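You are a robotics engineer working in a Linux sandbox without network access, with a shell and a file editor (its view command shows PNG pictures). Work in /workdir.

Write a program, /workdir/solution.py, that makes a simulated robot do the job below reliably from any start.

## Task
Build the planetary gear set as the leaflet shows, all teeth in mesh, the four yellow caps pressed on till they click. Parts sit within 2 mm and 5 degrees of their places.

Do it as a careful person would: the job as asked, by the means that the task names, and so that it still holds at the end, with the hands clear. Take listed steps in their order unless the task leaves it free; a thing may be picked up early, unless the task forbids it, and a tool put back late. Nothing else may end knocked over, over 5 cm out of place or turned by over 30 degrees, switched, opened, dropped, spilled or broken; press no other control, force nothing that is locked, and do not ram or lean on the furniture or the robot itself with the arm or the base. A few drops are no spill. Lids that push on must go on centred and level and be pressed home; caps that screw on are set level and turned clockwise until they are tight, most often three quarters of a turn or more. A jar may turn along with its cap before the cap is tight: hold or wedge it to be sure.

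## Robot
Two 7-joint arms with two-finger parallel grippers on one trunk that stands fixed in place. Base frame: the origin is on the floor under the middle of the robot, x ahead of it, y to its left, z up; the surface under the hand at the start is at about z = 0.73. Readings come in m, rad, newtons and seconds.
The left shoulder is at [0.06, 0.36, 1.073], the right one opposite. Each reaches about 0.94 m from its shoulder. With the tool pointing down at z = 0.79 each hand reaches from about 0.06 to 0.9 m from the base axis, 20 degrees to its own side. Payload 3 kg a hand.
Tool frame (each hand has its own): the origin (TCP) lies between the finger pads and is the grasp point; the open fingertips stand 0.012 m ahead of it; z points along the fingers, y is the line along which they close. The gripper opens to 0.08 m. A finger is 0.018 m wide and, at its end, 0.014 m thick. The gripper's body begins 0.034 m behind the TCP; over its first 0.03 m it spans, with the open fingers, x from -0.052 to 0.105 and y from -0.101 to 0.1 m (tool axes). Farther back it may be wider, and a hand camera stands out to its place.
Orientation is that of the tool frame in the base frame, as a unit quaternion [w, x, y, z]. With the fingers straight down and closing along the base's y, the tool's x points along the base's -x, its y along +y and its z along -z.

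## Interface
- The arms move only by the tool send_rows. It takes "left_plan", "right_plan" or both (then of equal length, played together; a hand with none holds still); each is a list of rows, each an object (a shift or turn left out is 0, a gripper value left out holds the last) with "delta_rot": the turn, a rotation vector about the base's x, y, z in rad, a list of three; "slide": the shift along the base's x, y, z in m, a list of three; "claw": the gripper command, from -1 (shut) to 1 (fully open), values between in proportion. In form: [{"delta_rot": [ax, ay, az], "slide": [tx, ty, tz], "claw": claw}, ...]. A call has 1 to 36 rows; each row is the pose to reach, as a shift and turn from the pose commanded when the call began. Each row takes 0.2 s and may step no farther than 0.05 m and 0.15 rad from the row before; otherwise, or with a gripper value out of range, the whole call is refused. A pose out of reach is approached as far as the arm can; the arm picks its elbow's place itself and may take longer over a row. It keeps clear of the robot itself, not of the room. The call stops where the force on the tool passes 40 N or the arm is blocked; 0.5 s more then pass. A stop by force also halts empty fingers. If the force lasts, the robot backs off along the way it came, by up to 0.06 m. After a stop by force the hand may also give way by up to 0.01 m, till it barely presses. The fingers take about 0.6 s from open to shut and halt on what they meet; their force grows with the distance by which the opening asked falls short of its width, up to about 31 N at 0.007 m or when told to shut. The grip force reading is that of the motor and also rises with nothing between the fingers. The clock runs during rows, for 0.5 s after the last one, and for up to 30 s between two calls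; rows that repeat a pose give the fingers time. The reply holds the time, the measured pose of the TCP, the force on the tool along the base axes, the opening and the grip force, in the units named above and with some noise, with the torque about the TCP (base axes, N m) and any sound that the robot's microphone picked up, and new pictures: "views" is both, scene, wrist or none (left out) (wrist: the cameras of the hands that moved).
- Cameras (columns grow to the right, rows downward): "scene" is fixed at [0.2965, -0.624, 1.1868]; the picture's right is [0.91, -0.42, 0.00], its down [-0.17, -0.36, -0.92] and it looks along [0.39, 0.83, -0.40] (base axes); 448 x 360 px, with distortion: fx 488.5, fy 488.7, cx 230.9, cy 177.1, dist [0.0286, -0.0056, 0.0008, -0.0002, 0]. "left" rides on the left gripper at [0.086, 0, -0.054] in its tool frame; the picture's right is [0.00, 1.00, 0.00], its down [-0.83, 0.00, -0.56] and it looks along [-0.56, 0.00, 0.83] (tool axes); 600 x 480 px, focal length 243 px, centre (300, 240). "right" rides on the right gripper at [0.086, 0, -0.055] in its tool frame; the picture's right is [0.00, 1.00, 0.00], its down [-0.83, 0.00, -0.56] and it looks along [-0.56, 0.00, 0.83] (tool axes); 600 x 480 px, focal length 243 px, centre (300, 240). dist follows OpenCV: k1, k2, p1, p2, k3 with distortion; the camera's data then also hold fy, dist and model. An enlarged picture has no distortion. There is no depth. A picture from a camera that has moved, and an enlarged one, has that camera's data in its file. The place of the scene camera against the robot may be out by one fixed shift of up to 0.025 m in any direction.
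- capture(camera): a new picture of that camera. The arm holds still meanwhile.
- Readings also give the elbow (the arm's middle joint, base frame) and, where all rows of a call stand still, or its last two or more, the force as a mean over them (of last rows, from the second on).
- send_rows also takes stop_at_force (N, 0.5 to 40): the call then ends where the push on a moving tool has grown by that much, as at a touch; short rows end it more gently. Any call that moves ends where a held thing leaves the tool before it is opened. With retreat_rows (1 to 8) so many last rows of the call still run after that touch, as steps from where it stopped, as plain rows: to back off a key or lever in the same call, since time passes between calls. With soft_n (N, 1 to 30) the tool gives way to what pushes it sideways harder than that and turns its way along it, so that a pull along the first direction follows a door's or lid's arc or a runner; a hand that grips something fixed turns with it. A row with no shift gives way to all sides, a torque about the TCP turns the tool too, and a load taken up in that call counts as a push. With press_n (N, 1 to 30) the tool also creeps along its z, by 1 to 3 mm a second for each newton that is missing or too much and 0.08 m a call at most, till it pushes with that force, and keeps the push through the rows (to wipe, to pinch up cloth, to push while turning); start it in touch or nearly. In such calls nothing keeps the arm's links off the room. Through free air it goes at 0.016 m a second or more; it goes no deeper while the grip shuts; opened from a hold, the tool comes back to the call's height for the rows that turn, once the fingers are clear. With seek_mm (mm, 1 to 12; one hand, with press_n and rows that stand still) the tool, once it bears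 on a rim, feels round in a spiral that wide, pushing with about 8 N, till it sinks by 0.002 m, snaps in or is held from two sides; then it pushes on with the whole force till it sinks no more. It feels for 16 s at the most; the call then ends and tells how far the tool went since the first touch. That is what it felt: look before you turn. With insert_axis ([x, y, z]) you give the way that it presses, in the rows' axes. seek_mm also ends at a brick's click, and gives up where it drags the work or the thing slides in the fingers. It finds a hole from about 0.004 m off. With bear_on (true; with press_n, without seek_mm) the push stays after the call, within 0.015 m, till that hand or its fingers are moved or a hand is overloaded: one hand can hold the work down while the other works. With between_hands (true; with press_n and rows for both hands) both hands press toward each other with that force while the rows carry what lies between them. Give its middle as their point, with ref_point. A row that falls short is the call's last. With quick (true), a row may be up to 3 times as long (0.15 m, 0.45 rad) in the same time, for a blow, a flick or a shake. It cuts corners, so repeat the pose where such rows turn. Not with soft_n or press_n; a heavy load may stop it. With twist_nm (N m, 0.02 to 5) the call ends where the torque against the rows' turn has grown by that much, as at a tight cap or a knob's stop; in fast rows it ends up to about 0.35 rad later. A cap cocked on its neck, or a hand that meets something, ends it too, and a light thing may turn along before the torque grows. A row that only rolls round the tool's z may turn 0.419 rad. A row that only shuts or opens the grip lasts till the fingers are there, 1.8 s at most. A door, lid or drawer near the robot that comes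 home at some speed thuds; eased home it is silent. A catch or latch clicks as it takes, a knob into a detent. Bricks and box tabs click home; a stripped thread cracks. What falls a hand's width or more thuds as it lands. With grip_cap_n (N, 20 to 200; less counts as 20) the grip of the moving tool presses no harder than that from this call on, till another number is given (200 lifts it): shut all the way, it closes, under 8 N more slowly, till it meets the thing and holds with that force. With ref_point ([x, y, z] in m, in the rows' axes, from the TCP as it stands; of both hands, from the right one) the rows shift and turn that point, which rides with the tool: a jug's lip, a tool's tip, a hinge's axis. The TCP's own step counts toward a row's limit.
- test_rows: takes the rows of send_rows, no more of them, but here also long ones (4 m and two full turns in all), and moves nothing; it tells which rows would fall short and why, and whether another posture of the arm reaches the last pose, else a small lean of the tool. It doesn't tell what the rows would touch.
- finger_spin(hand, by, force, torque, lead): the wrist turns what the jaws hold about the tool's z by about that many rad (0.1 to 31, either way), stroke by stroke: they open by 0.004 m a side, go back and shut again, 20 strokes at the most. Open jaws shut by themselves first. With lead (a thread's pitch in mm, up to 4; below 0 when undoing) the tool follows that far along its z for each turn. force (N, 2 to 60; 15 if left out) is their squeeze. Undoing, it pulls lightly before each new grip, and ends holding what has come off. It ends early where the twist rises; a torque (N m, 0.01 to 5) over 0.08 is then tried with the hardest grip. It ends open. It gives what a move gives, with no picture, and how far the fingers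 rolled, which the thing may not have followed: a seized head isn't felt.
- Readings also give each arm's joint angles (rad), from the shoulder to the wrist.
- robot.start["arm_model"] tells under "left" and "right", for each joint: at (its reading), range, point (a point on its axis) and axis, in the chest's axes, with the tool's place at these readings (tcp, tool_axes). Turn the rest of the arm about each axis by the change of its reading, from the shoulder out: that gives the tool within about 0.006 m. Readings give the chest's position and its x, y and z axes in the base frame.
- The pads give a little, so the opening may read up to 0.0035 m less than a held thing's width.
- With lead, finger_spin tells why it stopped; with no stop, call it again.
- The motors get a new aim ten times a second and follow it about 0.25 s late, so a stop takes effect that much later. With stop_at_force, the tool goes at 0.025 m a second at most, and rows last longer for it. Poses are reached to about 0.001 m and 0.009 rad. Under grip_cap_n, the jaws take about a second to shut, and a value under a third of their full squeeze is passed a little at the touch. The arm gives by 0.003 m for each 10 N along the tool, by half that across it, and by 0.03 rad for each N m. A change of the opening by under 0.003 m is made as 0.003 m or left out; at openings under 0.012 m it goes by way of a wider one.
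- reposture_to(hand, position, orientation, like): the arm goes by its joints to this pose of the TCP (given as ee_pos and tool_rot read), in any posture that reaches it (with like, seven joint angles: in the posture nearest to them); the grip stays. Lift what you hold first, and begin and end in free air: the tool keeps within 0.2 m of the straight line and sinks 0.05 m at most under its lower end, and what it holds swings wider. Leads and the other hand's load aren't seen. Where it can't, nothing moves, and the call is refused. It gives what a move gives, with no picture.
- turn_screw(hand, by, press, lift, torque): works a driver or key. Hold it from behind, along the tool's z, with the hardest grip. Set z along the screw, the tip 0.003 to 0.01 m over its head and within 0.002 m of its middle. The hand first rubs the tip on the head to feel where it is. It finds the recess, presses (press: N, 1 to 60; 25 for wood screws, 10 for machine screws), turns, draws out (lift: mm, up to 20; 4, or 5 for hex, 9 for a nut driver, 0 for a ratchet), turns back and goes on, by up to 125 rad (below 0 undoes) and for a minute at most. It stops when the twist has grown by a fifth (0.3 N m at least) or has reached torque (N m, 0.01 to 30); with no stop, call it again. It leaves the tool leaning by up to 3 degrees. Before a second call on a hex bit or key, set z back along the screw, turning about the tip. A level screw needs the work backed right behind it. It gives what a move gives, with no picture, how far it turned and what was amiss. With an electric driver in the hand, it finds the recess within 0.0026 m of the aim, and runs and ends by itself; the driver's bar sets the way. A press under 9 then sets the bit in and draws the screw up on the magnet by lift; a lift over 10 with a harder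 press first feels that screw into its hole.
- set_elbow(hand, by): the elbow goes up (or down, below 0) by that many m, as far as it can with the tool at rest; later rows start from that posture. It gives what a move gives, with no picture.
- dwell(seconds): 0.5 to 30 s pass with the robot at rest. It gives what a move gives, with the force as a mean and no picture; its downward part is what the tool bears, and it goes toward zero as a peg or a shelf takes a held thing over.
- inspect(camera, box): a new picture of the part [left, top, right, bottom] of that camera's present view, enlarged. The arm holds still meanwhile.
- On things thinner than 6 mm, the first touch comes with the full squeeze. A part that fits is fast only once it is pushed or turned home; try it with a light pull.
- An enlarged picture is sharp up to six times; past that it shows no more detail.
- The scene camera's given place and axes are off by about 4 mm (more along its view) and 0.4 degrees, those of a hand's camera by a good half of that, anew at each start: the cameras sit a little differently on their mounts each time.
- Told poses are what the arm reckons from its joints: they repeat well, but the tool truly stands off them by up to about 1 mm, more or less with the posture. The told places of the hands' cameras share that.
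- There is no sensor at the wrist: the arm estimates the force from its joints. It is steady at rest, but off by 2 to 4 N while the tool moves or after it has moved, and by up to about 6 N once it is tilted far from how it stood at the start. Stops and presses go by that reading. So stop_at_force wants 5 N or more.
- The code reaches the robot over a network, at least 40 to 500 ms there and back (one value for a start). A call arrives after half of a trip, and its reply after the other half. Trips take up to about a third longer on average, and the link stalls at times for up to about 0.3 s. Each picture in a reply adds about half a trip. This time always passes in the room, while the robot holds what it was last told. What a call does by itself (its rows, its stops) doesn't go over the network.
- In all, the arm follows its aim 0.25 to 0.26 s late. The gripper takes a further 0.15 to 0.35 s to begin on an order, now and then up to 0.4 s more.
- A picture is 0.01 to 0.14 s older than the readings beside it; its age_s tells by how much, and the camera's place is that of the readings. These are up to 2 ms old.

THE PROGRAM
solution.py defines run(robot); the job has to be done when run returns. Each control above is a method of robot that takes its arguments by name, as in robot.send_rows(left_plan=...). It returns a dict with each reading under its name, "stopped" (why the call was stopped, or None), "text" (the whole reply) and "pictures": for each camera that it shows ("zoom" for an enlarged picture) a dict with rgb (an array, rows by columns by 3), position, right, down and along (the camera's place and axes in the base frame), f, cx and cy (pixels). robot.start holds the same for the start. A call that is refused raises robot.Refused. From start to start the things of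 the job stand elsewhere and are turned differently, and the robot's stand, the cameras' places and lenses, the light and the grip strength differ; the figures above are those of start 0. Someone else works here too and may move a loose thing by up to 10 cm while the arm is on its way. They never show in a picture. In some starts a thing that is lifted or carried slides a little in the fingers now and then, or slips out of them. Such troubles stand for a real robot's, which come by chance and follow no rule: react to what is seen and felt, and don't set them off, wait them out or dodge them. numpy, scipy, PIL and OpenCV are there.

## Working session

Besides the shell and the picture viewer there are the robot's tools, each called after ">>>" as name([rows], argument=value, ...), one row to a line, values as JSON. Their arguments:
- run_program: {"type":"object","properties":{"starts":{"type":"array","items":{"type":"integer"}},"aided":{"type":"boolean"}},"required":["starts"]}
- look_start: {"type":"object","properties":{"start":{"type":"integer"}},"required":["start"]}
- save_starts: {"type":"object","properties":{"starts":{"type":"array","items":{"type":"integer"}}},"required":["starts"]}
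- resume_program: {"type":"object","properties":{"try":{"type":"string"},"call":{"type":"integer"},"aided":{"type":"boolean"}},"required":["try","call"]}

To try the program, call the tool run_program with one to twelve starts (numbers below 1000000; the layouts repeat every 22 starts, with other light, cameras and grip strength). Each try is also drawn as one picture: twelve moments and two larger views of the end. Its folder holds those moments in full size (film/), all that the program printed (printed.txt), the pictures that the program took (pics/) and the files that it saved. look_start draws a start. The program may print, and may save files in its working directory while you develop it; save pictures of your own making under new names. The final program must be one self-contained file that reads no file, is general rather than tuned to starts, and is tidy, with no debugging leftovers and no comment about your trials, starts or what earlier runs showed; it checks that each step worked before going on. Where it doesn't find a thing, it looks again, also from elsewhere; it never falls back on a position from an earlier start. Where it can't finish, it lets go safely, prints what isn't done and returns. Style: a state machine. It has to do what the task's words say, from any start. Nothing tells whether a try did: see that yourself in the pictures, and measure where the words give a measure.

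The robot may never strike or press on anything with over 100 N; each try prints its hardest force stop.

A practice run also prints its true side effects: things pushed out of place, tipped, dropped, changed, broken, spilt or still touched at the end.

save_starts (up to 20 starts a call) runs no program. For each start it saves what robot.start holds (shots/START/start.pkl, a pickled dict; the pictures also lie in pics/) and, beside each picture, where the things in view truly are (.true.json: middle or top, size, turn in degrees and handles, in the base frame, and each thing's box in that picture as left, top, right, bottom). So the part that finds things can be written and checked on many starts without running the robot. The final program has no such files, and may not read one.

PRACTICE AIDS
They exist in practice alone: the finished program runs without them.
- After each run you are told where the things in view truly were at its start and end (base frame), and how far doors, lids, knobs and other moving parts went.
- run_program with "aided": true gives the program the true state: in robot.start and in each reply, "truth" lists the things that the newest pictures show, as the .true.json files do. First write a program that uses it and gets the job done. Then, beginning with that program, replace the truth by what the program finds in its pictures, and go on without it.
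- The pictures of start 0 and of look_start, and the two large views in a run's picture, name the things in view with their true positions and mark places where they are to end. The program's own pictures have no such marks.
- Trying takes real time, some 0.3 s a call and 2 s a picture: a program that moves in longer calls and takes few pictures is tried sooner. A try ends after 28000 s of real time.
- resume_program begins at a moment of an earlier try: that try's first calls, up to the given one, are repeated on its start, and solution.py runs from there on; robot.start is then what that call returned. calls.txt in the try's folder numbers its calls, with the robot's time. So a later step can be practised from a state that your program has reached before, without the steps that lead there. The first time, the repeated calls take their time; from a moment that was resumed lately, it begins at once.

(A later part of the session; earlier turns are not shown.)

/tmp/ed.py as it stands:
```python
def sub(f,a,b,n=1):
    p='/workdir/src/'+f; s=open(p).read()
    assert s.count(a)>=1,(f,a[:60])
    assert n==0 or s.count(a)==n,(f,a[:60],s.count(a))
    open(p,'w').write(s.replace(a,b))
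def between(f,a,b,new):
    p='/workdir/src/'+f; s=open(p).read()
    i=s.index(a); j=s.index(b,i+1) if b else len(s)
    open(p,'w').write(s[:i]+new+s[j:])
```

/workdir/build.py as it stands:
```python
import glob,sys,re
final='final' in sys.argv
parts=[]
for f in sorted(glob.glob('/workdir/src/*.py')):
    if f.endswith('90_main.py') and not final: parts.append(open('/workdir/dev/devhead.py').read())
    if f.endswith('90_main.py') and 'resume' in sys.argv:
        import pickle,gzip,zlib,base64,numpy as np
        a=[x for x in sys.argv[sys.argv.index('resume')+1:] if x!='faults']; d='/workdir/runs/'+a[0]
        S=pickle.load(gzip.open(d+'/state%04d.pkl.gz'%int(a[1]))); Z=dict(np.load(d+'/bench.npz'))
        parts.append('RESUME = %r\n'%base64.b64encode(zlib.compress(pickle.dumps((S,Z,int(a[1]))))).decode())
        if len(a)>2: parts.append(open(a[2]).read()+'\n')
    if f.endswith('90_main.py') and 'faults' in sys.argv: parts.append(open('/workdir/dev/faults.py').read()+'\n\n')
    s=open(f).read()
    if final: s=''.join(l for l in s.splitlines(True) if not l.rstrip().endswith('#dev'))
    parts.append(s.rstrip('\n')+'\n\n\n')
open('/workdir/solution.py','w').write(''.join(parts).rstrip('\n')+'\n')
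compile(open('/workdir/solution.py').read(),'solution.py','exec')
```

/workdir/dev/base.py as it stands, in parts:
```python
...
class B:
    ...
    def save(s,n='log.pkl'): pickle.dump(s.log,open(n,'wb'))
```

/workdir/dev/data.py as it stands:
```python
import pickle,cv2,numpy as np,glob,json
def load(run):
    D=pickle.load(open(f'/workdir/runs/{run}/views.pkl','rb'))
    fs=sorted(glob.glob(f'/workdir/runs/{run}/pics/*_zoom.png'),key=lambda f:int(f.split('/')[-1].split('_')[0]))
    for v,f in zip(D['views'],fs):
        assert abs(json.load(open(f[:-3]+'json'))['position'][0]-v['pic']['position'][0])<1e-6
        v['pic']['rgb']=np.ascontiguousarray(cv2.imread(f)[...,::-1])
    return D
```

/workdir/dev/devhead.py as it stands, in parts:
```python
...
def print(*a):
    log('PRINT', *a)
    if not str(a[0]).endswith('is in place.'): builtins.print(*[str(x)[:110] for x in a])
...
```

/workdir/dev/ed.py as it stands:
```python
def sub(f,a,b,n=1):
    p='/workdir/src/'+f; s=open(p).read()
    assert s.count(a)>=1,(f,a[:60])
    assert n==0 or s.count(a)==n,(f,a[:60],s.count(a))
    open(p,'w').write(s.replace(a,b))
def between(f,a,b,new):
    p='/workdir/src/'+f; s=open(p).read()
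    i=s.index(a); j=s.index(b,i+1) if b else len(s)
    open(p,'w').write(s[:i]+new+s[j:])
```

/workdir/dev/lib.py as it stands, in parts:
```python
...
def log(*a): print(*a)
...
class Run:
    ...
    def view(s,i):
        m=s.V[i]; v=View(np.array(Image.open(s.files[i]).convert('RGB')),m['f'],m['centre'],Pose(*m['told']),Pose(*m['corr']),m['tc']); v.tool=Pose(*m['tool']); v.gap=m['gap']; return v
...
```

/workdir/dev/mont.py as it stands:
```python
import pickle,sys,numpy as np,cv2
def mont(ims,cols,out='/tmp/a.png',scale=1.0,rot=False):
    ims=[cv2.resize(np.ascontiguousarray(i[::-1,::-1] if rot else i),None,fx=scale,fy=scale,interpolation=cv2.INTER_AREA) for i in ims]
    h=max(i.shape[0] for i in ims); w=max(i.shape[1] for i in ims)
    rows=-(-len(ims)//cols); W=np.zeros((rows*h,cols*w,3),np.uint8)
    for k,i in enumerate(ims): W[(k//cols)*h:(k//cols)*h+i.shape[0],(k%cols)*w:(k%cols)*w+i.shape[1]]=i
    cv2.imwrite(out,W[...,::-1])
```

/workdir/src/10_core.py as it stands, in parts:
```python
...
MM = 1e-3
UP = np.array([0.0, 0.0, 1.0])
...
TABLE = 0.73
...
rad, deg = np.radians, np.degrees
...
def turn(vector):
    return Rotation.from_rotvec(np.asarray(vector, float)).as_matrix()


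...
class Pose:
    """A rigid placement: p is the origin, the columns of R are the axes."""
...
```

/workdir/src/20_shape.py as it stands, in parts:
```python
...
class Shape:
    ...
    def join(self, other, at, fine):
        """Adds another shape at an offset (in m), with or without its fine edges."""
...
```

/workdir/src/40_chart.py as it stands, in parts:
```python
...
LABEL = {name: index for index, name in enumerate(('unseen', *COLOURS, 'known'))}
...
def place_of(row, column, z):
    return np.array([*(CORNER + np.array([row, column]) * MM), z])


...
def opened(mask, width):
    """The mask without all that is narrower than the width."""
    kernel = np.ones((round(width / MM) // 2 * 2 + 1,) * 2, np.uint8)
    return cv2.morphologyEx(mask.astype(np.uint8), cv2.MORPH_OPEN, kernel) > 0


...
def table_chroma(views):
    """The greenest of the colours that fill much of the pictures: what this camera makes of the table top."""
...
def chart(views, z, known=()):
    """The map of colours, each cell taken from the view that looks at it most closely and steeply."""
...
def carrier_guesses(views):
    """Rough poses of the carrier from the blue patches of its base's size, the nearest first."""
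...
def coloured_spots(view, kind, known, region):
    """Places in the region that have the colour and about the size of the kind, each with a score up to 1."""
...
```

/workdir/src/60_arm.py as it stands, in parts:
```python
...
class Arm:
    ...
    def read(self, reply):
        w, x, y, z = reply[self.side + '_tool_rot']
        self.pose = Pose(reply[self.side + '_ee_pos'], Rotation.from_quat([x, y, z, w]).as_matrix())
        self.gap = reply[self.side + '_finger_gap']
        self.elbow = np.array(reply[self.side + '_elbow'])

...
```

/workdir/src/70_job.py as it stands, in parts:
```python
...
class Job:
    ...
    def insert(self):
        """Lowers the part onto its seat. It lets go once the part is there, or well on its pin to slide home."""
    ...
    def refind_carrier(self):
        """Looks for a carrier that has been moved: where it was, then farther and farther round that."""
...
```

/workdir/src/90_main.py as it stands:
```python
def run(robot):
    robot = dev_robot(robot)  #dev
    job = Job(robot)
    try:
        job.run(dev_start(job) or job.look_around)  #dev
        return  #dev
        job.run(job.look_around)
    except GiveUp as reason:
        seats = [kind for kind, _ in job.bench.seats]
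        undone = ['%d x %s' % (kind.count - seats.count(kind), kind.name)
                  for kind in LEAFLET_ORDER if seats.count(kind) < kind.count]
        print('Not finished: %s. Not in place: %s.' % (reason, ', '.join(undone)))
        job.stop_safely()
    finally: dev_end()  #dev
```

```bash
cd /workdir/dev && python3 - <<'E'
from ed import *
between('40_chart.py','def carrier_guesses(views):','def coloured_spots(','''def carrier_guesses(views):
    """Rough poses of the carrier from the blue of its base, which its disc may cut into pieces; the likeliest first."""
    blue = opened(chart(views, TABLE + 12 * MM) == LABEL['blue'], 7 * MM)
    cells, boxes, found = np.argwhere(blue), set(), []
    for gap in (15, 50, 90):
        _, groups = cv2.connectedComponents(cv2.dilate(blue.astype(np.uint8), np.ones((gap, gap), np.uint8)))
        boxes |= {cv2.minAreaRect(cells[groups[blue] == group]) for group in np.unique(groups[blue])}
    for (row, column), sides, angle in boxes:
        if 60 < min(sides) and 110 < max(sides) < 220:
            pose = Pose(place_of(row, column, TABLE), turn(UP * rad(angle)))
            found.append((pose.p[0] + np.abs(np.sort(sides) - [132, 152]).sum() * MM, pose))
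    return [pose for _, pose in sorted(found, key=lambda guess: guess[0])]


''')
E
python3 - <<'E'
import sys; sys.path.insert(0,'/workdir/dev')
from lib import *
import re,os
for name in ('029_start63','029_start57','025_start44'):
    R=Run(name); V=[R.view(i) for i in range(4)]
    for v in V: v.rgb=v.rgb[:300]
    for pair in (V[:2],V[2:]):
        tc=table_chroma(pair)
        for v in pair: v.table_chroma=tc
    t=time.time(); print([(g.p*1e3,round(deg(g.yaw))) for g in carrier_guesses(V)],time.time()-t)
# wide views taken to find a moved carrier
for d in sorted(glob.glob('/workdir/runs/0*_start*')):
    if not os.path.exists(d+'/log.txt') or int(d.split('/')[-1][:3])<13: continue
    txt=open(d+'/log.txt').read()
    for m in re.finditer(r'== refind_carrier.*?\n\s+v(\d+) carrier q (\S+) n \d+ at \[([^\]]+)\]',txt,re.S):
        R=Run(d.split('/')[-1]); v=R.view(int(m[1])-1)
        print(d[-12:],m[2],m[3],[(g.p*1e3,round(deg(g.yaw))) for g in carrier_guesses([v])])
E
```

```text
[(array([669.22, 211.15, 730.  ]), 5), (array([625. , 206.5, 730. ]), 90)] 0.4248847961425781
[(array([741.77, -30.14, 730.  ]), 70)] 0.380856990814209
[(array([705.91, 180.23, 730.  ]), 7)] 0.38591527938842773
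/013_start10 0.65 668.6  38.2 769.9 [(array([669.33,  38.53, 730.  ]), 87)]
/013_start10 0.64 667.2  37.1 770.3 [(array([667.88,  37.83, 730.  ]), 86)]
/013_start10 0.56 666.7  37.  770.5 [(array([667.77,  37.53, 730.  ]), 86)]
/013_start19 0.69 670.5 211.6 771.9 [(array([670.47, 209.64, 730.  ]), 5)]
/024_start13 0.60 731.3 -24.9 770.2 [(array([732.06, -24.56, 730.  ]), 73)]
/024_start17 0.57 656.3  84.3 770.2 [(array([657.,  85., 730.]), 90)]
/024_start19 0.57 656.  211.9 769.5 [(array([657.07, 211.46, 730.  ]), 5)]
/024_start20 0.72 587.  137.3 769.7 [(array([587.52, 137.24, 730.  ]), 10)]
/024_start22 0.17 671.3 223.6 752.6 [(array([680.04, 184.23, 730.  ]), 15), (array([668.8 , 225.54, 730.  ]), 15)]
/024_start23 0.14 648.2 121.8 768.5 [(array([646.49,  83.44, 730.  ]), 89), (array([647., 124., 730.]), 90)]
```

```bash
cd /workdir && python3 build.py final && python3 dev/lint.py; python3 build.py; cp -r src backup/src_030
```

```text
dev 677 COLOURS = {   # log(red / green) and log(blue / green), less those of the table 
unused arg opening passing
```

>>> run_program(starts=[66,67,68,69,70,71,72,73,74,75,76,77])

```text
start 66: the program ran to its end; ended at 792 s after 530 calls; force stops 0; side effects: none; picture: runs/030_start66/film.png
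truly, at the start (base frame, m): planet carrier middle [0.707, 0.18, 0.77], turned -84.0 degrees; thrust ring middle [0.636, 0.339, 0.749], turned -87.0 degrees; sun gear middle [0.605, 0.587, 0.75], turned 36.0 degrees; ring gear middle [0.786, 0.506, 0.754], turned 96.0 degrees; carrier plate middle [0.792, 0.345, 0.746], turned 98.0 degrees; pilot bearing middle [0.577, 0.516, 0.744], turned 129.0 degrees; flanged bush middle [0.821, 0.04, 0.748], turned 78.0 degrees; planet gear middle [0.627, 0.059, 0.746], turned -87.0 degrees; flanged bush middle [0.672, -0.07, 0.748], turned 6.0 degrees; planet gear middle [0.827, -0.017, 0.746], turned 111.0 degrees; flanged bush middle [0.576, -0.116, 0.739], turned -18.0 degrees; planet gear middle [0.811, -0.12, 0.746], turned -20.0 degrees; flanged bush middle [0.74, -0.219, 0.739], turned 175.0 degrees; planet gear middle [0.76, 0.07, 0.744], turned -171.0 degrees; retaining cap middle [0.752, -0.022, 0.745], turned 95.0 degrees; retaining cap middle [0.763, -0.149, 0.745], turned -30.0 degrees
truly, at the end (base frame, m): planet carrier middle [0.707, 0.18, 0.77], turned -84.0 degrees; thrust ring middle [0.707, 0.18, 0.764], turned -122.0 degrees; sun gear middle [0.707, 0.18, 0.781], turned -79.0 degrees; ring gear middle [0.707, 0.18, 0.777], turned 46.0 degrees; carrier plate middle [0.707, 0.18, 0.788], turned 96.0 degrees; pilot bearing middle [0.707, 0.18, 0.802], turned 76.0 degrees; flanged bush middle [0.71, 0.15, 0.771], turned 39.0 degrees; planet gear middle [0.704, 0.21, 0.773], turned -126.0 degrees; flanged bush middle [0.737, 0.183, 0.771], turned 28.0 degrees; planet gear middle [0.71, 0.151, 0.773], turned -179.0 degrees; flanged bush middle [0.704, 0.21, 0.771], turned -59.0 degrees; planet gear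 middle [0.737, 0.183, 0.773], turned 41.0 degrees; flanged bush middle [0.677, 0.177, 0.771], turned 123.0 degrees; planet gear middle [0.678, 0.177, 0.773], turned 116.0 degrees; retaining cap middle [0.677, 0.177, 0.792], turned 90.0 degrees; retaining cap middle [0.737, 0.183, 0.792], turned 38.0 degrees
The gear set is built.

start 67: the program ran to its end; ended at 853 s after 594 calls; force stops 0; side effects: none; picture: runs/030_start67/film.png
truly, at the start (base frame, m): planet carrier middle [0.67, 0.085, 0.77], turned -90.0 degrees; thrust ring middle [0.641, 0.241, 0.749], turned -89.0 degrees; sun gear middle [0.715, 0.192, 0.75], turned 103.0 degrees; ring gear middle [0.811, 0.421, 0.754], turned 1.0 degrees; carrier plate middle [0.804, 0.292, 0.746], turned -100.0 degrees; pilot bearing middle [0.583, 0.393, 0.742], turned -57.0 degrees; flanged bush middle [0.822, -0.269, 0.748], turned 14.0 degrees; planet gear middle [0.579, -0.098, 0.742], turned 127.0 degrees; flanged bush middle [0.792, -0.057, 0.748], turned 2.0 degrees; planet gear middle [0.576, -0.251, 0.742], turned -105.0 degrees; flanged bush middle [0.758, -0.226, 0.748], turned -166.0 degrees; planet gear middle [0.591, -0.028, 0.743], turned 83.0 degrees; flanged bush middle [0.827, -0.155, 0.748], turned 27.0 degrees; planet gear middle [0.723, -0.299, 0.746], turned -104.0 degrees; retaining cap middle [0.605, -0.339, 0.736], turned -59.0 degrees; retaining cap middle [0.757, -0.077, 0.745], turned -36.0 degrees
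truly, at the end (base frame, m): planet carrier middle [0.67, 0.085, 0.77], turned -90.0 degrees; thrust ring middle [0.67, 0.085, 0.764], turned -131.0 degrees; sun gear middle [0.67, 0.085, 0.781], turned 141.0 degrees; ring gear middle [0.67, 0.085, 0.777], turned -51.0 degrees; carrier plate middle [0.67, 0.085, 0.788], turned 180.0 degrees; pilot bearing middle [0.67, 0.085, 0.802], turned -92.0 degrees; flanged bush middle [0.64, 0.085, 0.771], turned 20.0 degrees; planet gear middle [0.64, 0.085, 0.773], turned 136.0 degrees; flanged bush middle [0.67, 0.115, 0.771], turned 58.0 degrees; planet gear middle [0.67, 0.115, 0.773], turned -6.0 degrees; flanged bush middle [0.7, 0.085, 0.771], turned -163.0 degrees; planet gear middle [0.67, 0.055, 0.773], turned 71.0 degrees; flanged bush middle [0.67, 0.055, 0.771], turned 84.0 degrees; planet gear middle [0.7, 0.085, 0.773], turned -96.0 degrees; retaining cap middle [0.67, 0.055, 0.792], turned 139.0 degrees; retaining cap middle [0.7, 0.085, 0.792], turned -58.0 degrees
The gear set is built.

start 68: the program ran to its end; ended at 732 s after 485 calls; force stops 0; side effects: none; picture: runs/030_start68/film.png
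truly, at the start (base frame, m): planet carrier middle [0.67, 0.035, 0.77], turned -90.0 degrees; thrust ring middle [0.636, 0.2, 0.749], turned -92.0 degrees; sun gear middle [0.834, 0.158, 0.751], turned -71.0 degrees; ring gear middle [0.75, 0.363, 0.754], turned -92.0 degrees; carrier plate middle [0.71, 0.221, 0.746], turned -171.0 degrees; pilot bearing middle [0.605, 0.295, 0.744], turned 174.0 degrees; flanged bush middle [0.68, -0.248, 0.748], turned -102.0 degrees; planet gear middle [0.577, -0.135, 0.742], turned -108.0 degrees; flanged bush middle [0.587, -0.27, 0.748], turned -170.0 degrees; planet gear middle [0.818, -0.242, 0.746], turned 105.0 degrees; flanged bush middle [0.714, -0.144, 0.748], turned 102.0 degrees; planet gear middle [0.742, -0.366, 0.741], turned 35.0 degrees; flanged bush middle [0.679, -0.308, 0.748], turned -115.0 degrees; planet gear middle [0.577, -0.193, 0.743], turned 129.0 degrees; retaining cap middle [0.821, -0.198, 0.745], turned -2.0 degrees; retaining cap middle [0.677, -0.106, 0.745], turned -34.0 degrees
truly, at the end (base frame, m): planet carrier middle [0.67, 0.035, 0.77], turned -90.0 degrees; thrust ring middle [0.67, 0.035, 0.764], turned -122.0 degrees; sun gear middle [0.67, 0.035, 0.781], turned -91.0 degrees; ring gear middle [0.67, 0.036, 0.777], turned -131.0 degrees; carrier plate middle [0.67, 0.035, 0.788], turned 180.0 degrees; pilot bearing middle [0.67, 0.035, 0.802], turned 138.0 degrees; flanged bush middle [0.7, 0.035, 0.771], turned -93.0 degrees; planet gear middle [0.67, 0.065, 0.773], turned -24.0 degrees; planet gear middle [0.7, 0.035, 0.773], turned 92.0 degrees; flanged bush middle [0.67, 0.005, 0.771], turned 164.0 degrees; planet gear middle [0.67, 0.006, 0.773], turned 26.0 degrees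; planet gear middle [0.64, 0.035, 0.773], turned 140.0 degrees; retaining cap middle [0.67, 0.065, 0.792], turned 70.0 degrees; retaining cap middle [0.67, 0.005, 0.792], turned 16.0 degrees; retaining cap middle [0.64, 0.035, 0.792], turned -77.0 degrees; retaining cap middle [0.7, 0.035, 0.792], turned 97.0 degrees
The gear set is built.

start 69: the program ran to its end; ended at 678 s after 476 calls; force stops 0; side effects: none; picture: runs/030_start69/film.png
truly, at the start (base frame, m): planet carrier middle [0.578, 0.127, 0.77], turned -15.0 degrees; thrust ring middle [0.586, 0.292, 0.749], turned -92.0 degrees; sun gear middle [0.591, 0.453, 0.754], turned 29.0 degrees; ring gear middle [0.699, 0.487, 0.754], turned 9.0 degrees; carrier plate middle [0.737, 0.258, 0.746], turned 80.0 degrees; pilot bearing middle [0.524, 0.394, 0.739], turned -57.0 degrees; flanged bush middle [0.662, -0.088, 0.748], turned -19.0 degrees; planet gear middle [0.652, -0.152, 0.746], turned 81.0 degrees; flanged bush middle [0.756, -0.244, 0.748], turned -92.0 degrees; planet gear middle [0.787, -0.156, 0.743], turned -171.0 degrees; flanged bush middle [0.529, -0.225, 0.743], turned 51.0 degrees; planet gear middle [0.579, -0.163, 0.746], turned -79.0 degrees; flanged bush middle [0.722, -0.028, 0.748], turned 28.0 degrees; planet gear middle [0.76, 0.03, 0.741], turned -113.0 degrees; retaining cap middle [0.619, 0.014, 0.745], turned 98.0 degrees; retaining cap middle [0.592, -0.054, 0.745], turned -58.0 degrees
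truly, at the end (base frame, m): planet carrier middle [0.578, 0.127, 0.77], turned -15.0 degrees; thrust ring middle [0.578, 0.127, 0.764], turned -145.0 degrees; sun gear middle [0.578, 0.127, 0.781], turned -37.0 degrees; ring gear middle [0.578, 0.127, 0.777], turned -65.0 degrees; carrier plate middle [0.578, 0.127, 0.788], turned -15.0 degrees; pilot bearing middle [0.578, 0.127, 0.802], turned -112.0 degrees; flanged bush middle [0.607, 0.119, 0.771], turned -3.0 degrees; planet gear middle [0.607, 0.119, 0.773], turned 49.0 degrees; flanged bush middle [0.57, 0.098, 0.771], turned -46.0 degrees; planet gear middle [0.549, 0.135, 0.773], turned 176.0 degrees; planet gear middle [0.586, 0.156, 0.773], turned -15.0 degrees; flanged bush middle [0.586, 0.156, 0.771], turned -25.0 degrees; planet gear middle [0.57, 0.098, 0.773], turned 112.0 degrees; retaining cap middle [0.586, 0.156, 0.792], turned 29.0 degrees; retaining cap middle [0.607, 0.119, 0.792], turned -35.0 degrees; retaining cap middle [0.549, 0.135, 0.792], turned 179.0 degrees
The gear set is built.

start 70: the program ran to its end; ended at 922 s after 578 calls; force stops 0; side effects: none; picture: runs/030_start70/film.png
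truly, at the start (base frame, m): planet carrier middle [0.725, 0.079, 0.77], turned -11.0 degrees; thrust ring middle [0.64, 0.24, 0.749], turned -90.0 degrees; sun gear middle [0.84, 0.262, 0.751], turned 104.0 degrees; ring gear middle [0.605, 0.411, 0.754], turned -34.0 degrees; carrier plate middle [0.74, 0.473, 0.746], turned -7.0 degrees; pilot bearing middle [0.834, 0.341, 0.743], turned 176.0 degrees; flanged bush middle [0.575, -0.262, 0.739], turned 78.0 degrees; planet gear middle [0.636, -0.313, 0.743], turned 99.0 degrees; flanged bush middle [0.605, -0.025, 0.743], turned -11.0 degrees; planet gear middle [0.618, -0.14, 0.746], turned -122.0 degrees; flanged bush middle [0.604, -0.09, 0.748], turned -148.0 degrees; planet gear middle [0.843, -0.206, 0.745], turned -34.0 degrees; flanged bush middle [0.694, -0.063, 0.748], turned -18.0 degrees; planet gear middle [0.644, -0.239, 0.746], turned 70.0 degrees; retaining cap middle [0.872, -0.157, 0.738], turned -150.0 degrees; retaining cap middle [0.833, -0.3, 0.745], turned -163.0 degrees
truly, at the end (base frame, m): planet carrier middle [0.725, 0.079, 0.77], turned -11.0 degrees; thrust ring middle [0.725, 0.079, 0.764], turned -137.0 degrees; sun gear middle [0.725, 0.079, 0.781], turned -14.0 degrees; ring gear middle [0.726, 0.08, 0.777], turned -100.0 degrees; carrier plate middle [0.725, 0.079, 0.788], turned -101.0 degrees; pilot bearing middle [0.725, 0.079, 0.802], turned 178.0 degrees; planet gear middle [0.72, 0.05, 0.773], turned -109.0 degrees; flanged bush middle [0.696, 0.085, 0.771], turned 61.0 degrees; planet gear middle [0.731, 0.108, 0.773], turned -163.0 degrees; flanged bush middle [0.731, 0.108, 0.771], turned 170.0 degrees; planet gear middle [0.696, 0.085, 0.773], turned 107.0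 degrees; flanged bush middle [0.755, 0.073, 0.771], turned -4.0 degrees; planet gear middle [0.755, 0.073, 0.773], turned 58.0 degrees; retaining cap middle [0.696, 0.085, 0.792], turned -15.0 degrees; retaining cap middle [0.719, 0.05, 0.792], turned -94.0 degrees; retaining cap middle [0.731, 0.108, 0.792], turned 160.0 degrees
The gear set is built.

start 71: the program ran to its end; ended at 737 s after 540 calls; force stops 0; side effects: none; picture: runs/030_start71/film.png
truly, at the start (base frame, m): planet carrier middle [0.62, -0.015, 0.77], turned -90.0 degrees; thrust ring middle [0.592, 0.139, 0.749], turned -90.0 degrees; sun gear middle [0.544, 0.329, 0.754], turned 75.0 degrees; ring gear middle [0.701, 0.35, 0.754], turned -74.0 degrees; carrier plate middle [0.758, 0.093, 0.744], turned -8.0 degrees; pilot bearing middle [0.529, 0.131, 0.74], turned -99.0 degrees; flanged bush middle [0.791, -0.361, 0.743], turned -86.0 degrees; planet gear middle [0.677, -0.136, 0.746], turned -104.0 degrees; flanged bush middle [0.77, -0.268, 0.748], turned 19.0 degrees; planet gear middle [0.534, -0.323, 0.744], turned 150.0 degrees; flanged bush middle [0.609, -0.112, 0.738], turned 21.0 degrees; planet gear middle [0.652, -0.351, 0.746], turned 2.0 degrees; flanged bush middle [0.692, -0.295, 0.748], turned 167.0 degrees; planet gear middle [0.664, -0.403, 0.746], turned 136.0 degrees; retaining cap middle [0.777, -0.196, 0.745], turned 25.0 degrees; retaining cap middle [0.583, -0.334, 0.745], turned -150.0 degrees
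truly, at the end (base frame, m): planet carrier middle [0.62, -0.015, 0.77], turned -90.0 degrees; thrust ring middle [0.62, -0.015, 0.764], turned -114.0 degrees; sun gear middle [0.62, -0.015, 0.781], turned 47.0 degrees; ring gear middle [0.62, -0.015, 0.777], turned -115.0 degrees; carrier plate middle [0.62, -0.015, 0.788], turned -90.0 degrees; pilot bearing middle [0.62, -0.015, 0.802], turned -137.0 degrees; flanged bush middle [0.62, -0.045, 0.771], turned -30.0 degrees; planet gear middle [0.62, -0.045, 0.773], turned -26.0 degrees; flanged bush middle [0.62, 0.015, 0.771], turned 80.0 degrees; planet gear middle [0.59, -0.015, 0.773], turned 164.0 degrees; flanged bush middle [0.59, -0.015, 0.771], turned -103.0 degrees; planet gear middle [0.65, -0.015, 0.773], turned 38.0 degrees; flanged bush middle [0.65, -0.015, 0.771], turned -179.0 degrees; planet gear middle [0.62, 0.016, 0.773], turned -131.0 degrees; retaining cap middle [0.62, 0.015, 0.792], turned 98.0 degrees; retaining cap middle [0.62, -0.045, 0.792], turned -63.0 degrees
The gear set is built.

start 72: the program ran to its end; ended at 966 s after 523 calls; force stops 0; side effects: none; picture: runs/030_start72/film.png
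truly, at the start (base frame, m): planet carrier middle [0.72, 0.135, 0.77], turned -90.0 degrees; thrust ring middle [0.69, 0.29, 0.749], turned -90.0 degrees; sun gear middle [0.895, 0.462, 0.75], turned -37.0 degrees; ring gear middle [0.792, 0.333, 0.754], turned -12.0 degrees; carrier plate middle [0.646, 0.36, 0.746], turned 177.0 degrees; pilot bearing middle [0.695, 0.54, 0.739], turned -48.0 degrees; flanged bush middle [0.771, -0.078, 0.748], turned 180.0 degrees; planet gear middle [0.646, -0.268, 0.742], turned 85.0 degrees; flanged bush middle [0.746, -0.023, 0.748], turned 129.0 degrees; planet gear middle [0.826, 0.027, 0.742], turned -93.0 degrees; flanged bush middle [0.703, -0.254, 0.748], turned -178.0 degrees; planet gear middle [0.885, -0.094, 0.744], turned -164.0 degrees; flanged bush middle [0.831, -0.266, 0.743], turned -94.0 degrees; planet gear middle [0.627, -0.195, 0.742], turned -158.0 degrees; retaining cap middle [0.662, -0.129, 0.745], turned -23.0 degrees; retaining cap middle [0.695, -0.077, 0.745], turned -34.0 degrees
truly, at the end (base frame, m): planet carrier middle [0.72, 0.135, 0.77], turned -90.0 degrees; thrust ring middle [0.72, 0.135, 0.764], turned -127.0 degrees; sun gear middle [0.72, 0.135, 0.781], turned -5.0 degrees; ring gear middle [0.72, 0.136, 0.777], turned -55.0 degrees; carrier plate middle [0.72, 0.135, 0.788], turned 89.0 degrees; pilot bearing middle [0.72, 0.135, 0.802], turned 178.0 degrees; flanged bush middle [0.75, 0.135, 0.771], turned -145.0 degrees; planet gear middle [0.75, 0.135, 0.773], turned 72.0 degrees; flanged bush middle [0.72, 0.165, 0.771], turned 78.0 degrees; planet gear middle [0.72, 0.105, 0.773], turned 161.0 degrees; flanged bush middle [0.72, 0.105, 0.771], turned -124.0 degrees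; planet gear middle [0.69, 0.135, 0.773], turned 18.0 degrees; flanged bush middle [0.69, 0.135, 0.771], turned -7.0 degrees; planet gear middle [0.72, 0.165, 0.773], turned 135.0 degrees; retaining cap middle [0.72, 0.165, 0.792], turned -81.0 degrees; retaining cap middle [0.75, 0.135, 0.792], turned 179.0 degrees
The gear set is built.

start 73: the program ran to its end; ended at 909 s after 562 calls; force stops 0; side effects: none; picture: runs/030_start73/film.png
truly, at the start (base frame, m): planet carrier middle [0.681, 0.068, 0.77], turned 12.0 degrees; thrust ring middle [0.591, 0.238, 0.749], turned -91.0 degrees; sun gear middle [0.527, 0.235, 0.75], turned -8.0 degrees; ring gear middle [0.743, 0.408, 0.754], turned -20.0 degrees; carrier plate middle [0.719, 0.243, 0.746], turned 142.0 degrees; pilot bearing middle [0.639, 0.444, 0.744], turned -77.0 degrees; flanged bush middle [0.779, -0.102, 0.748], turned 117.0 degrees; planet gear middle [0.786, -0.215, 0.744], turned 137.0 degrees; flanged bush middle [0.581, -0.101, 0.748], turned 14.0 degrees; planet gear middle [0.546, -0.026, 0.743], turned -144.0 degrees; flanged bush middle [0.627, -0.076, 0.748], turned 61.0 degrees; planet gear middle [0.633, -0.138, 0.746], turned -118.0 degrees; flanged bush middle [0.698, -0.318, 0.739], turned -94.0 degrees; planet gear middle [0.614, -0.254, 0.746], turned -144.0 degrees; retaining cap middle [0.716, -0.007, 0.736], turned 148.0 degrees; retaining cap middle [0.531, -0.313, 0.737], turned 159.0 degrees
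truly, at the end (base frame, m): planet carrier middle [0.681, 0.068, 0.77], turned 12.0 degrees; thrust ring middle [0.681, 0.068, 0.764], turned -120.0 degrees; sun gear middle [0.681, 0.068, 0.781], turned -35.0 degrees; ring gear middle [0.681, 0.069, 0.777], turned -53.0 degrees; carrier plate middle [0.681, 0.068, 0.788], turned 101.0 degrees; pilot bearing middle [0.681, 0.068, 0.802], turned -117.0 degrees; flanged bush middle [0.687, 0.039, 0.771], turned -174.0 degrees; planet gear middle [0.652, 0.063, 0.773], turned 154.0 degrees; flanged bush middle [0.675, 0.097, 0.771], turned -8.0 degrees; planet gear middle [0.675, 0.097, 0.773], turned -168.0 degrees; flanged bush middle [0.71, 0.074, 0.771], turned 88.0 degrees; planet gear middle [0.71, 0.074, 0.773], turned -126.0 degrees; planet gear middle [0.687, 0.039, 0.773], turned -65.0 degrees; retaining cap middle [0.652, 0.062, 0.792], turned -149.0 degrees; retaining cap middle [0.675, 0.098, 0.792], turned 95.0 degrees; retaining cap middle [0.71, 0.074, 0.792], turned 155.0 degrees
Trouble: stopped in row 4 (right hand): the held thing left the tool; the commanded pose is now the measured one
The gear set is built.

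start 74: the program ran to its end; ended at 829 s after 527 calls; force stops 0; side effects: none; picture: runs/030_start74/film.png
truly, at the start (base frame, m): planet carrier middle [0.656, 0.083, 0.77], turned 123.0 degrees; thrust ring middle [0.632, 0.261, 0.749], turned -97.0 degrees; sun gear middle [0.646, 0.416, 0.754], turned 134.0 degrees; ring gear middle [0.834, 0.423, 0.754], turned -92.0 degrees; carrier plate middle [0.783, 0.261, 0.746], turned -102.0 degrees; pilot bearing middle [0.698, 0.318, 0.744], turned -147.0 degrees; flanged bush middle [0.578, -0.31, 0.739], turned 152.0 degrees; planet gear middle [0.822, -0.119, 0.746], turned -47.0 degrees; flanged bush middle [0.627, -0.167, 0.748], turned -24.0 degrees; planet gear middle [0.775, -0.197, 0.746], turned 1.0 degrees; flanged bush middle [0.813, -0.33, 0.738], turned 167.0 degrees; planet gear middle [0.658, -0.052, 0.746], turned 163.0 degrees; flanged bush middle [0.663, -0.294, 0.748], turned -136.0 degrees; planet gear middle [0.814, -0.024, 0.742], turned 71.0 degrees; retaining cap middle [0.634, -0.219, 0.745], turned -47.0 degrees; retaining cap middle [0.723, -0.089, 0.745], turned -172.0 degrees
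truly, at the end (base frame, m): planet carrier middle [0.656, 0.083, 0.77], turned 123.0 degrees; thrust ring middle [0.656, 0.083, 0.764], turned -109.0 degrees; sun gear middle [0.656, 0.083, 0.781], turned 122.0 degrees; ring gear middle [0.656, 0.083, 0.777], turned -114.0 degrees; carrier plate middle [0.656, 0.083, 0.788], turned -147.0 degrees; pilot bearing middle [0.656, 0.083, 0.802], turned -156.0 degrees; planet gear middle [0.64, 0.108, 0.773], turned 59.0 degrees; planet gear middle [0.681, 0.099, 0.773], turned 21.0 degrees; planet gear middle [0.672, 0.058, 0.773], turned 136.0 degrees; planet gear middle [0.631, 0.067, 0.773], turned 72.0 degrees; retaining cap middle [0.631, 0.067, 0.792], turned -22.0 degrees; retaining cap middle [0.672, 0.058, 0.792], turned -72.0 degrees; retaining cap middle [0.64, 0.108, 0.792], turned -161.0 degrees; retaining cap middle [0.681, 0.099, 0.792], turned -97.0 degrees; yellow test lead middle [0.703, -0.38, 0.733]; blue test lead middle [0.703, -0.44, 0.733]
Trouble: stopped in row 6 (right hand): the held thing left the tool; the commanded pose is now the measured one
Trouble: stopped in row 7 (right hand): the held thing left the tool; the commanded pose is now the measured one
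The gear set is built.

start 75: the program ran to its end; ended at 736 s after 472 calls; force stops 0; side effects: none; picture: runs/030_start75/film.png
truly, at the start (base frame, m): planet carrier middle [0.687, 0.044, 0.77], turned -63.0 degrees; thrust ring middle [0.64, 0.19, 0.749], turned -90.0 degrees; sun gear middle [0.702, 0.322, 0.754], turned 106.0 degrees; ring gear middle [0.844, 0.348, 0.752], turned 13.0 degrees; carrier plate middle [0.758, 0.208, 0.746], turned 101.0 degrees; pilot bearing middle [0.617, 0.269, 0.744], turned -12.0 degrees; flanged bush middle [0.764, -0.238, 0.748], turned -82.0 degrees; planet gear middle [0.805, -0.125, 0.746], turned -174.0 degrees; flanged bush middle [0.789, -0.17, 0.748], turned -83.0 degrees; planet gear middle [0.825, -0.269, 0.746], turned 119.0 degrees; flanged bush middle [0.671, -0.223, 0.748], turned 171.0 degrees; planet gear middle [0.611, -0.079, 0.743], turned -105.0 degrees; flanged bush middle [0.576, -0.237, 0.739], turned -170.0 degrees; planet gear middle [0.597, -0.18, 0.746], turned 141.0 degrees; retaining cap middle [0.617, -0.326, 0.745], turned 44.0 degrees; retaining cap middle [0.751, -0.149, 0.745], turned -84.0 degrees
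truly, at the end (base frame, m): planet carrier middle [0.687, 0.044, 0.77], turned -63.0 degrees; thrust ring middle [0.687, 0.044, 0.764], turned -96.0 degrees; sun gear middle [0.687, 0.044, 0.781], turned 89.0 degrees; ring gear middle [0.687, 0.044, 0.777], turned -14.0 degrees; carrier plate middle [0.687, 0.044, 0.788], turned 116.0 degrees; pilot bearing middle [0.687, 0.044, 0.802], turned -27.0 degrees; flanged bush middle [0.7, 0.017, 0.771], turned -136.0 degrees; planet gear middle [0.714, 0.057, 0.773], turned -162.0 degrees; flanged bush middle [0.674, 0.071, 0.771], turned 3.0 degrees; planet gear middle [0.7, 0.017, 0.773], turned -151.0 degrees; flanged bush middle [0.714, 0.057, 0.771], turned -165.0 degrees; planet gear middle [0.66, 0.031, 0.773], turned -164.0 degrees; flanged bush middle [0.66, 0.031, 0.771], turned -142.0 degrees; planet gear middle [0.674, 0.071, 0.773], turned -123.0 degrees; retaining cap middle [0.66, 0.03, 0.792], turned 67.0 degrees; retaining cap middle [0.674, 0.071, 0.792], turned 13.0 degrees
The gear set is built.

start 76: the program ran to its end; ended at 893 s after 539 calls; force stops 0; side effects: none; picture: runs/030_start76/film.png
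truly, at the start (base frame, m): planet carrier middle [0.668, 0.038, 0.77], turned 86.0 degrees; thrust ring middle [0.581, 0.202, 0.749], turned -88.0 degrees; sun gear middle [0.647, 0.246, 0.754], turned 18.0 degrees; ring gear middle [0.756, 0.361, 0.754], turned 14.0 degrees; carrier plate middle [0.536, 0.375, 0.746], turned -57.0 degrees; pilot bearing middle [0.526, 0.212, 0.742], turned -61.0 degrees; flanged bush middle [0.768, -0.249, 0.748], turned -88.0 degrees; planet gear middle [0.604, -0.15, 0.746], turned -130.0 degrees; flanged bush middle [0.757, -0.381, 0.738], turned -7.0 degrees; planet gear middle [0.589, -0.251, 0.746], turned -161.0 degrees; flanged bush middle [0.664, -0.274, 0.748], turned -114.0 degrees; planet gear middle [0.544, -0.134, 0.746], turned 33.0 degrees; flanged bush middle [0.527, -0.373, 0.738], turned -162.0 degrees; planet gear middle [0.656, -0.166, 0.746], turned 100.0 degrees; retaining cap middle [0.716, -0.184, 0.745], turned -75.0 degrees; retaining cap middle [0.739, -0.086, 0.745], turned 176.0 degrees
truly, at the end (base frame, m): planet carrier middle [0.668, 0.038, 0.77], turned 86.0 degrees; thrust ring middle [0.668, 0.038, 0.764], turned -118.0 degrees; sun gear middle [0.668, 0.038, 0.781], turned -23.0 degrees; ring gear middle [0.667, 0.038, 0.777], turned -31.0 degrees; carrier plate middle [0.668, 0.038, 0.788], turned -94.0 degrees; pilot bearing middle [0.668, 0.038, 0.802], turned -106.0 degrees; flanged bush middle [0.698, 0.036, 0.771], turned -95.0 degrees; planet gear middle [0.638, 0.041, 0.773], turned -149.0 degrees; planet gear middle [0.698, 0.036, 0.773], turned -177.0 degrees; flanged bush middle [0.67, 0.068, 0.771], turned -35.0 degrees; planet gear middle [0.666, 0.009, 0.773], turned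 93.0 degrees; planet gear middle [0.67, 0.068, 0.773], turned 173.0 degrees; retaining cap middle [0.666, 0.008, 0.792], turned -11.0 degrees; retaining cap middle [0.698, 0.036, 0.792], turned -172.0 degrees; retaining cap middle [0.638, 0.04, 0.792], turned -126.0 degrees; retaining cap middle [0.67, 0.068, 0.792], turned -140.0 degrees
The gear set is built.

start 77: the program ran to its end; ended at 1012 s after 663 calls; force stops 0; side effects: none; picture: runs/030_start77/film.png
truly, at the start (base frame, m): planet carrier middle [0.62, 0.085, 0.77], turned -90.0 degrees; thrust ring middle [0.587, 0.271, 0.749], turned -90.0 degrees; sun gear middle [0.66, 0.223, 0.751], turned 170.0 degrees; ring gear middle [0.787, 0.441, 0.753], turned 108.0 degrees; carrier plate middle [0.702, 0.305, 0.746], turned -90.0 degrees; pilot bearing middle [0.543, 0.388, 0.744], turned -122.0 degrees; flanged bush middle [0.791, -0.082, 0.743], turned 109.0 degrees; planet gear middle [0.744, -0.211, 0.746], turned -171.0 degrees; flanged bush middle [0.555, -0.316, 0.739], turned -110.0 degrees; planet gear middle [0.68, -0.316, 0.742], turned -151.0 degrees; flanged bush middle [0.778, -0.316, 0.743], turned 162.0 degrees; planet gear middle [0.533, -0.214, 0.743], turned 1.0 degrees; flanged bush middle [0.744, -0.167, 0.748], turned 98.0 degrees; planet gear middle [0.543, -0.034, 0.744], turned -122.0 degrees; retaining cap middle [0.736, 0.0, 0.736], turned 131.0 degrees; retaining cap middle [0.65, -0.186, 0.745], turned 102.0 degrees
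truly, at the end (base frame, m): planet carrier middle [0.62, 0.085, 0.77], turned -90.0 degrees; thrust ring middle [0.62, 0.085, 0.764], turned -141.0 degrees; sun gear middle [0.62, 0.085, 0.781], turned -154.0 degrees; ring gear middle [0.62, 0.086, 0.777], turned 64.0 degrees; carrier plate middle [0.62, 0.085, 0.788], turned -90.0 degrees; pilot bearing middle [0.62, 0.085, 0.802], turned -172.0 degrees; flanged bush middle [0.59, 0.085, 0.771], turned -115.0 degrees; planet gear middle [0.65, 0.085, 0.773], turned -93.0 degrees; planet gear middle [0.62, 0.056, 0.773], turned -159.0 degrees; flanged bush middle [0.62, 0.115, 0.771], turned 5.0 degrees; planet gear middle [0.62, 0.115, 0.773], turned 98.0 degrees; flanged bush middle [0.65, 0.085, 0.771], turned 82.0 degrees; planet gear middle [0.59, 0.086, 0.773], turned 137.0 degrees; retaining cap middle [0.59, 0.085, 0.792], turned -80.0 degrees; retaining cap middle [0.62, 0.115, 0.792], turned 170.0 degrees; retaining cap middle [0.62, 0.055, 0.792], turned 152.0 degrees
Trouble: stopped in row 6 (right hand): the held thing left the tool; the commanded pose is now the measured one
The gear set is built.
```

```bash
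cd /workdir && python3 - <<'E'
import glob,re,collections
for f in sorted(glob.glob('runs/02[59]_*/log.txt')+glob.glob('runs/030_*/log.txt')):
    txt=open(f).read(); seq=re.findall(r'^== (\w+) (.*?) (?:None|\d) call',txt,re.M)
    groups=[]; cur=[]
    for s,k in seq:
        cur.append((s,k))
        if s=='check': groups.append(cur); cur=[]
    odd=[]
    for g in groups:
        t=' '.join(s for s,_ in g).replace('look_around ','',1).replace('choose take set_down locate ','P ').replace('choose take carry line_up insert check','OK')
        if t not in('OK','P OK'): odd.append(g[-1][1][:6]+': '+t.replace('choose take','T').replace('locate','loc').replace('recover','rec').replace('line_up','lu').replace('refind_carrier','RC'))
    n=len(groups)
    if odd or n!=17: print(f[5:16],n,' | '.join(odd))
E
grep -h "   test " runs/029*/log.txt runs/030*/log.txt | sed 's/.*(row [0-9]*: //' | cut -c1-60| sed 's/short by.*//' | sort | uniq -c
```

```text
025_start45 17 cap: P P OK | cap: P P P OK | cap: P P OK
025_start47 17 planet: T loc search OK
025_start48 17 cap: P P OK
025_start49 17 bush: P P OK
025_start50 1 
025_start51 17 cap: P P OK
025_start52 17 carrie: T loc search OK
025_start53 17 bush: T loc search OK | cap: T carry rec loc search OK
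025_start55 17 planet: T loc OK | cap: P P OK
029_start34 17 carrie: T rec loc search T carry rec loc search OK | pilot : T carry rec loc OK
029_start57 17 bush: T carry rec loc search OK | cap: P P OK
029_start59 17 cap: T carry lu insert lu insert lu insert set_down loc OK
029_start61 17 sun ge: T loc search OK | planet: P T rec loc OK | cap: P P OK
029_start63 17 thrust: rec look_around OK | bush: T loc search OK | planet: T set_down rec loc OK | cap: T rec loc OK
029_start64 17 cap: T carry rec loc search OK | cap: T carry lu set_down loc OK
029_start65 17 planet: T carry rec loc search OK
030_start66 17 cap: T loc search OK
030_start67 17 cap: P P OK | cap: P P OK | cap: P P OK
030_start68 17 sun ge: T loc search OK
030_start70 17 cap: P P OK
030_start71 17 bush: P P T loc search OK
030_start73 17 planet: T carry rec loc search OK | planet: T loc search OK | cap: P P OK
030_start74 17 bush: T carry rec loc OK | planet: T carry rec loc search OK
030_start75 17 sun ge: T loc search OK
030_start76 17 sun ge: T loc search OK
030_start77 18 bush: loc search rec loc search P OK | cap: P P OK
```

```bash
cd /workdir && python3 - <<'E'
import re
def show(run,a,b):
    L=open('runs/%s/log.txt'%run).read().split('\n'); print('#####',run)
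    for x in L[a(L):b(L)]:
        if x.startswith(' #') and 'stop_at' not in x and 'STOP' not in x or 'carrier q' in x or x.startswith('   examine'): continue
        print(re.sub(r' el -?\d+/-?\d+ j \S+| rt \d+',' ',x)[:150])
def idx(L,pat):
    S=[(i,l.split()[1]) for i,l in enumerate(L) if l.startswith('==')]
    for k in range(len(S)):
        if [s for _,s in S[k:k+len(pat)]]==pat: return S,k
def rng(pat,before,after):
    def a(L): S,k=idx(L,pat); return S[k-before][0]-1
    def b(L): S,k=idx(L,pat); return S[k+after][0]
    return a,b
show('029_start59',*rng(['insert','line_up'],3,3))
show('029_start64',*rng(['line_up','set_down'],2,2))
show('030_start77',*rng(['check','locate'],2,4))
E
```

```text
##### 029_start59
   plan right cost 2.5 direct True tilt 1 pitch 0 held [ 6.   0.  15.2] lean -1 roll -1 twist -10 gap 22.0
== take cap 0 call 423 t 603.3 
   v122 cap q 0.81 n 86 at [ 787.9 -238.7  736.8] tilt 0.3 pregrasp shift [-0.03  0.05 -0.29]
 #427 r t608 p [ 793.6 -238.8  744.9] e [-0.5 -0.1 -0.5] 0.3 F [1.6, 0.8, -1.4] gap 23.2/0N  stop_at_force  
   v123 cap q 0.65 n 75 at [ 788.2 -237.   761.2] tilt 1.7 held moved [0.65 1.63 0.07] 1.6
== carry cap 0 call 430 t 610.3 
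== line_up cap 0 call 432 t 614.0 
   v124 cap q 0.67 n 75 at [652.1  29.  821.3] tilt 0.7 held moved [-0.72  0.12  0.38] 0.8
   off [ 1.85  0.55 17.16] askew 0.9 phase 97
   v125 cap q 0.72 n 75 at [650.7  29.  803.6] tilt 0.4 held moved [ 0.53 -0.13 -0.34] 0.6
   off [ 0.08  0.66 -0.13] askew 0.6 phase 95
   v126 cap q 0.74 n 74 at [650.4  28.3 804. ] tilt 0.6 held moved [ 0.32 -0.02 -0.19] 0.3
   off [-0.03 -0.04  0.02] askew 0.7 phase 96
== insert cap 0 call 437 t 617.4 
 #438 r t620 p [651.4  32.5 808.1] e [-0.8 -0.9  5.4] 0.1 F [1.2, 1.5, -0.7] gap 14.0/34N  stop_at_force STOP row 4 (right hand): the force on the too
   above seat 7.4 [-0.85 -0.85  7.4 ]
== line_up cap 0 call 439 t 620.7 
   v127 cap q 0.72 n 75 at [650.3  28.6 804. ] tilt 0.2 held moved [-0.03 -0.01 -0.02] 0.2
   off [-0.27  0.17  0.06] askew 0.2 phase 95
== insert cap 0 call 440 t 620.7 
 #441 r t622 p [651.  33. 808.] e [-1.3 -0.4  5.4] 0.2 F [-2.6, 0.2, 8.1] gap 14.0/34N  stop_at_force  
   above seat 7.4 [-1.28 -0.34  7.35]
##### 029_start64
   plan right cost 4.8 direct True tilt 0 pitch 15 held [-1.52  0.   18.01] lean 15 roll 0 twist -0 gap 22.0
== take cap 0 call 479 t 717.8 
   v138 cap q 0.71 n 100 at [ 807.  -114.5  736.1] tilt 1.0 pregrasp shift [ 0.24 -0.74 -0.27]
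 #483 r t723 p [ 800.5 -116.6  746.9] e [-0.3 -0.   0.1] 0.3 F [0.8, 0.4, 1.3] gap 22.9/0N  stop_at_force  
   v139 cap q 0.45 n 90 at [ 806.7 -115.1  769.4] tilt 1.7 held moved [-0.51 -0.18  0.46] 0.9
== carry cap 0 call 486 t 726.0 
== line_up cap 0 call 489 t 734.3 
   v140 cap q 0.52 n 91 at [573.8 133.2 821.8] tilt 1.5 held moved [-0.38 -0.18  0.26] 1.3
   off [ 2.93  0.32 18.03] askew 1.5 phase -12
   v141 cap q 0.37 n 87 at [574.6 133.4 804.7] tilt 2.6 held moved [-3.88 -1.68  1.11] 2.6
   off [4.2  0.65 0.82] askew 2.6 phase -12
   v142 cap q 0.28 n 86 at [576.4 134.1 806.4] tilt 0.9 held moved [-6.47 -2.71  2.1 ] 0.8
== set_down cap 0 call 494 t 739.2 
   v143 cap q 0.48 n 89 at [432.9  72.6 750.2] tilt 2.2 held moved [ 3.98  1.81 -1.16] 1.6
   park tilt 2 rise 0.0 above 13.4
 #498 r t749 p [427.8  69.1 748.1] e [-0.7  0.8  0.9] 0.1 F [-0.2, 1.2, 0.6] gap 13.9/37N  stop_at_force  
##### 030_start77
== line_up bush 0 call 225 t 338.2 
   v66 bush q 0.63 n 146 at [620.3 118.3 825.2] tilt 0.3 held moved [-0.   -0.14 -0.11] 0.1
   off [ 0.52  1.81 18.85] askew 0.3 phase 134
   v67 bush q 0.64 n 145 at [619.9 116.6 806.8] tilt 0.3 held moved [-0.01  0.07  0.05] 0.0
   off [0.41 0.09 0.29] askew 0.3 phase 134
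== insert bush 0 call 228 t 340.2 
 #229 r t344 p [619.9 114.7 779.1] e [-0.5 -1.  -0.3] 0.2 F [-1.5, -0.1, 0.8] gap 11.9/24N  stop_at_force  
   above seat -0.2 [-0.53 -0.93 -0.28]
== check bush 0 call 231 t 348.5 
   v68 bush q 0.10 n 28 at [621.9 127.8 758.3] tilt 4.5 seat off [  2.84  10.69 -12.93] height 3.44
   v69 bush q 0.10 n 26 at [623.7 108.2 758.9] tilt 16.3 seat off [  1.61  -9.77 -11.99] height -0.98
== locate bush 0 call 235 t 354.5 
   v70 bush q 0.23 n 142 at [606.6 127.8 772.7] tilt 79.9 examine hover -0.3 support 0.38
== search bush 0 call 238 t 357.4 
   elbow raised, now 81
 #273 r t404 p [ 681.3 -338.6  925.8] e [52.9  0.2 -0.1] 2.8 F [0.2, 1.9, -2.8] gap 17.8/0N   STOP row 6 (right hand): the held thing left the tool; t
PRINT Trouble: stopped in row 6 (right hand): the held thing left the tool; the commanded pose is now the measured one
== recover bush 0 call 273 t 404.2 
```

```bash
cd /workdir/dev && python3 - <<'E'
from lib import *
R=Run('030_start77')
ims=[cv2.resize(R.view(i).rgb,(450,360)) for i in (67,68,69)]
Image.fromarray(np.hstack(ims)).save('o1.png')
E
grep -n "^ #22[89]\|^ #23[0-4]" ../runs/030_start77/log.txt | cut -c1-170; awk '/== take bush 0/{c++} c==1' ../runs/030_start77/log.txt | grep -m2 "held moved\|pregrasp" | cut -c1-140; grep -B1 "== take bush 0" ../runs/030_start77/log.txt | grep plan | cut -c1-140;  awk '/== recover bush/{c=1} c' ../runs/030_start77/log.txt | grep -m8 "^==\|  v" | cut -c1-120
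```

```text
261: #229 r t344 p [619.9 114.7 779.1] e [-0.5 -1.  -0.3] 0.2 F [-1.5, -0.1, 0.8] gap 11.9/24N el 1/-163 j 0.7,1.0,0.0 stop_at_force  
263: #230 r t346 p [619.7 114.3 778.1] e [-0.2 -0.4 -1. ] 0.1 F [-0.9, 0.3, -1.1] gap 18.0/17N el -0/-162 j 0.7,1.0,0.0   
264: #231 r t348 p [620.  114.1 850.7] e [ 0.3 -0.2 -0.4] 0.2 F [0.6, 0.4, -1.3] gap 18.0/18N el 2/-175 j 0.7,0.8,0.0   
268: #234 r t354 p [618.5 114.2 826. ] e [-0.5 -1.8  0.3] 0.4 F [-0.4, 0.6, -1.1] gap 18.0/18N el -58/-125 j 1.0,0.9,-0.4   
   v64 bush q 0.64 n 220 at [ 778.1 -314.7  742.7] tilt 33.0 pregrasp shift [ 0.35  0.64 -0.2 ]
   v65 bush q 0.60 n 145 at [ 778.4 -315.2  761.9] tilt 33.1 held moved [ 1.41 -0.3   0.51] 0.4
   plan right cost 1.0 direct True tilt 33 pitch 0 held [ 0.   0.  17.6] lean -33 roll -0 twist -89 gap 19.4
   plan right cost 4.8 direct False tilt 0 pitch 50 held [-14.5    0.    16.63] lean -50 roll -0 twist 100 gap 26.0
   plan left cost 0.4 direct True tilt 0 pitch 0 held [ 0.   0.  17.6] lean 0 roll 0 twist 0 gap 19.4
== recover bush 0 call 273 t 404.2 rt 650
== locate bush 0 call 275 t 406.7 rt 653
   v81 bush q 0.14 n 138 at [591.3 117.  772.1] tilt 85.7 examine hover -0.1 support 0.23
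== search bush 0 call 278 t 410.6 rt 660
   v93 bush q 0.79 n 206 at [ 655.9 -506.3  739. ] tilt 0.1 examine hover -0.3 support 1.32
== choose bush 0 call 317 t 463.2 rt 737
== take bush 0 call 319 t 468.4 rt 743
   v94 bush q 0.77 n 204 at [ 655.9 -507.6  739.5] tilt 0.0 pregrasp shift [ 0.03 -1.32  0.51]
```

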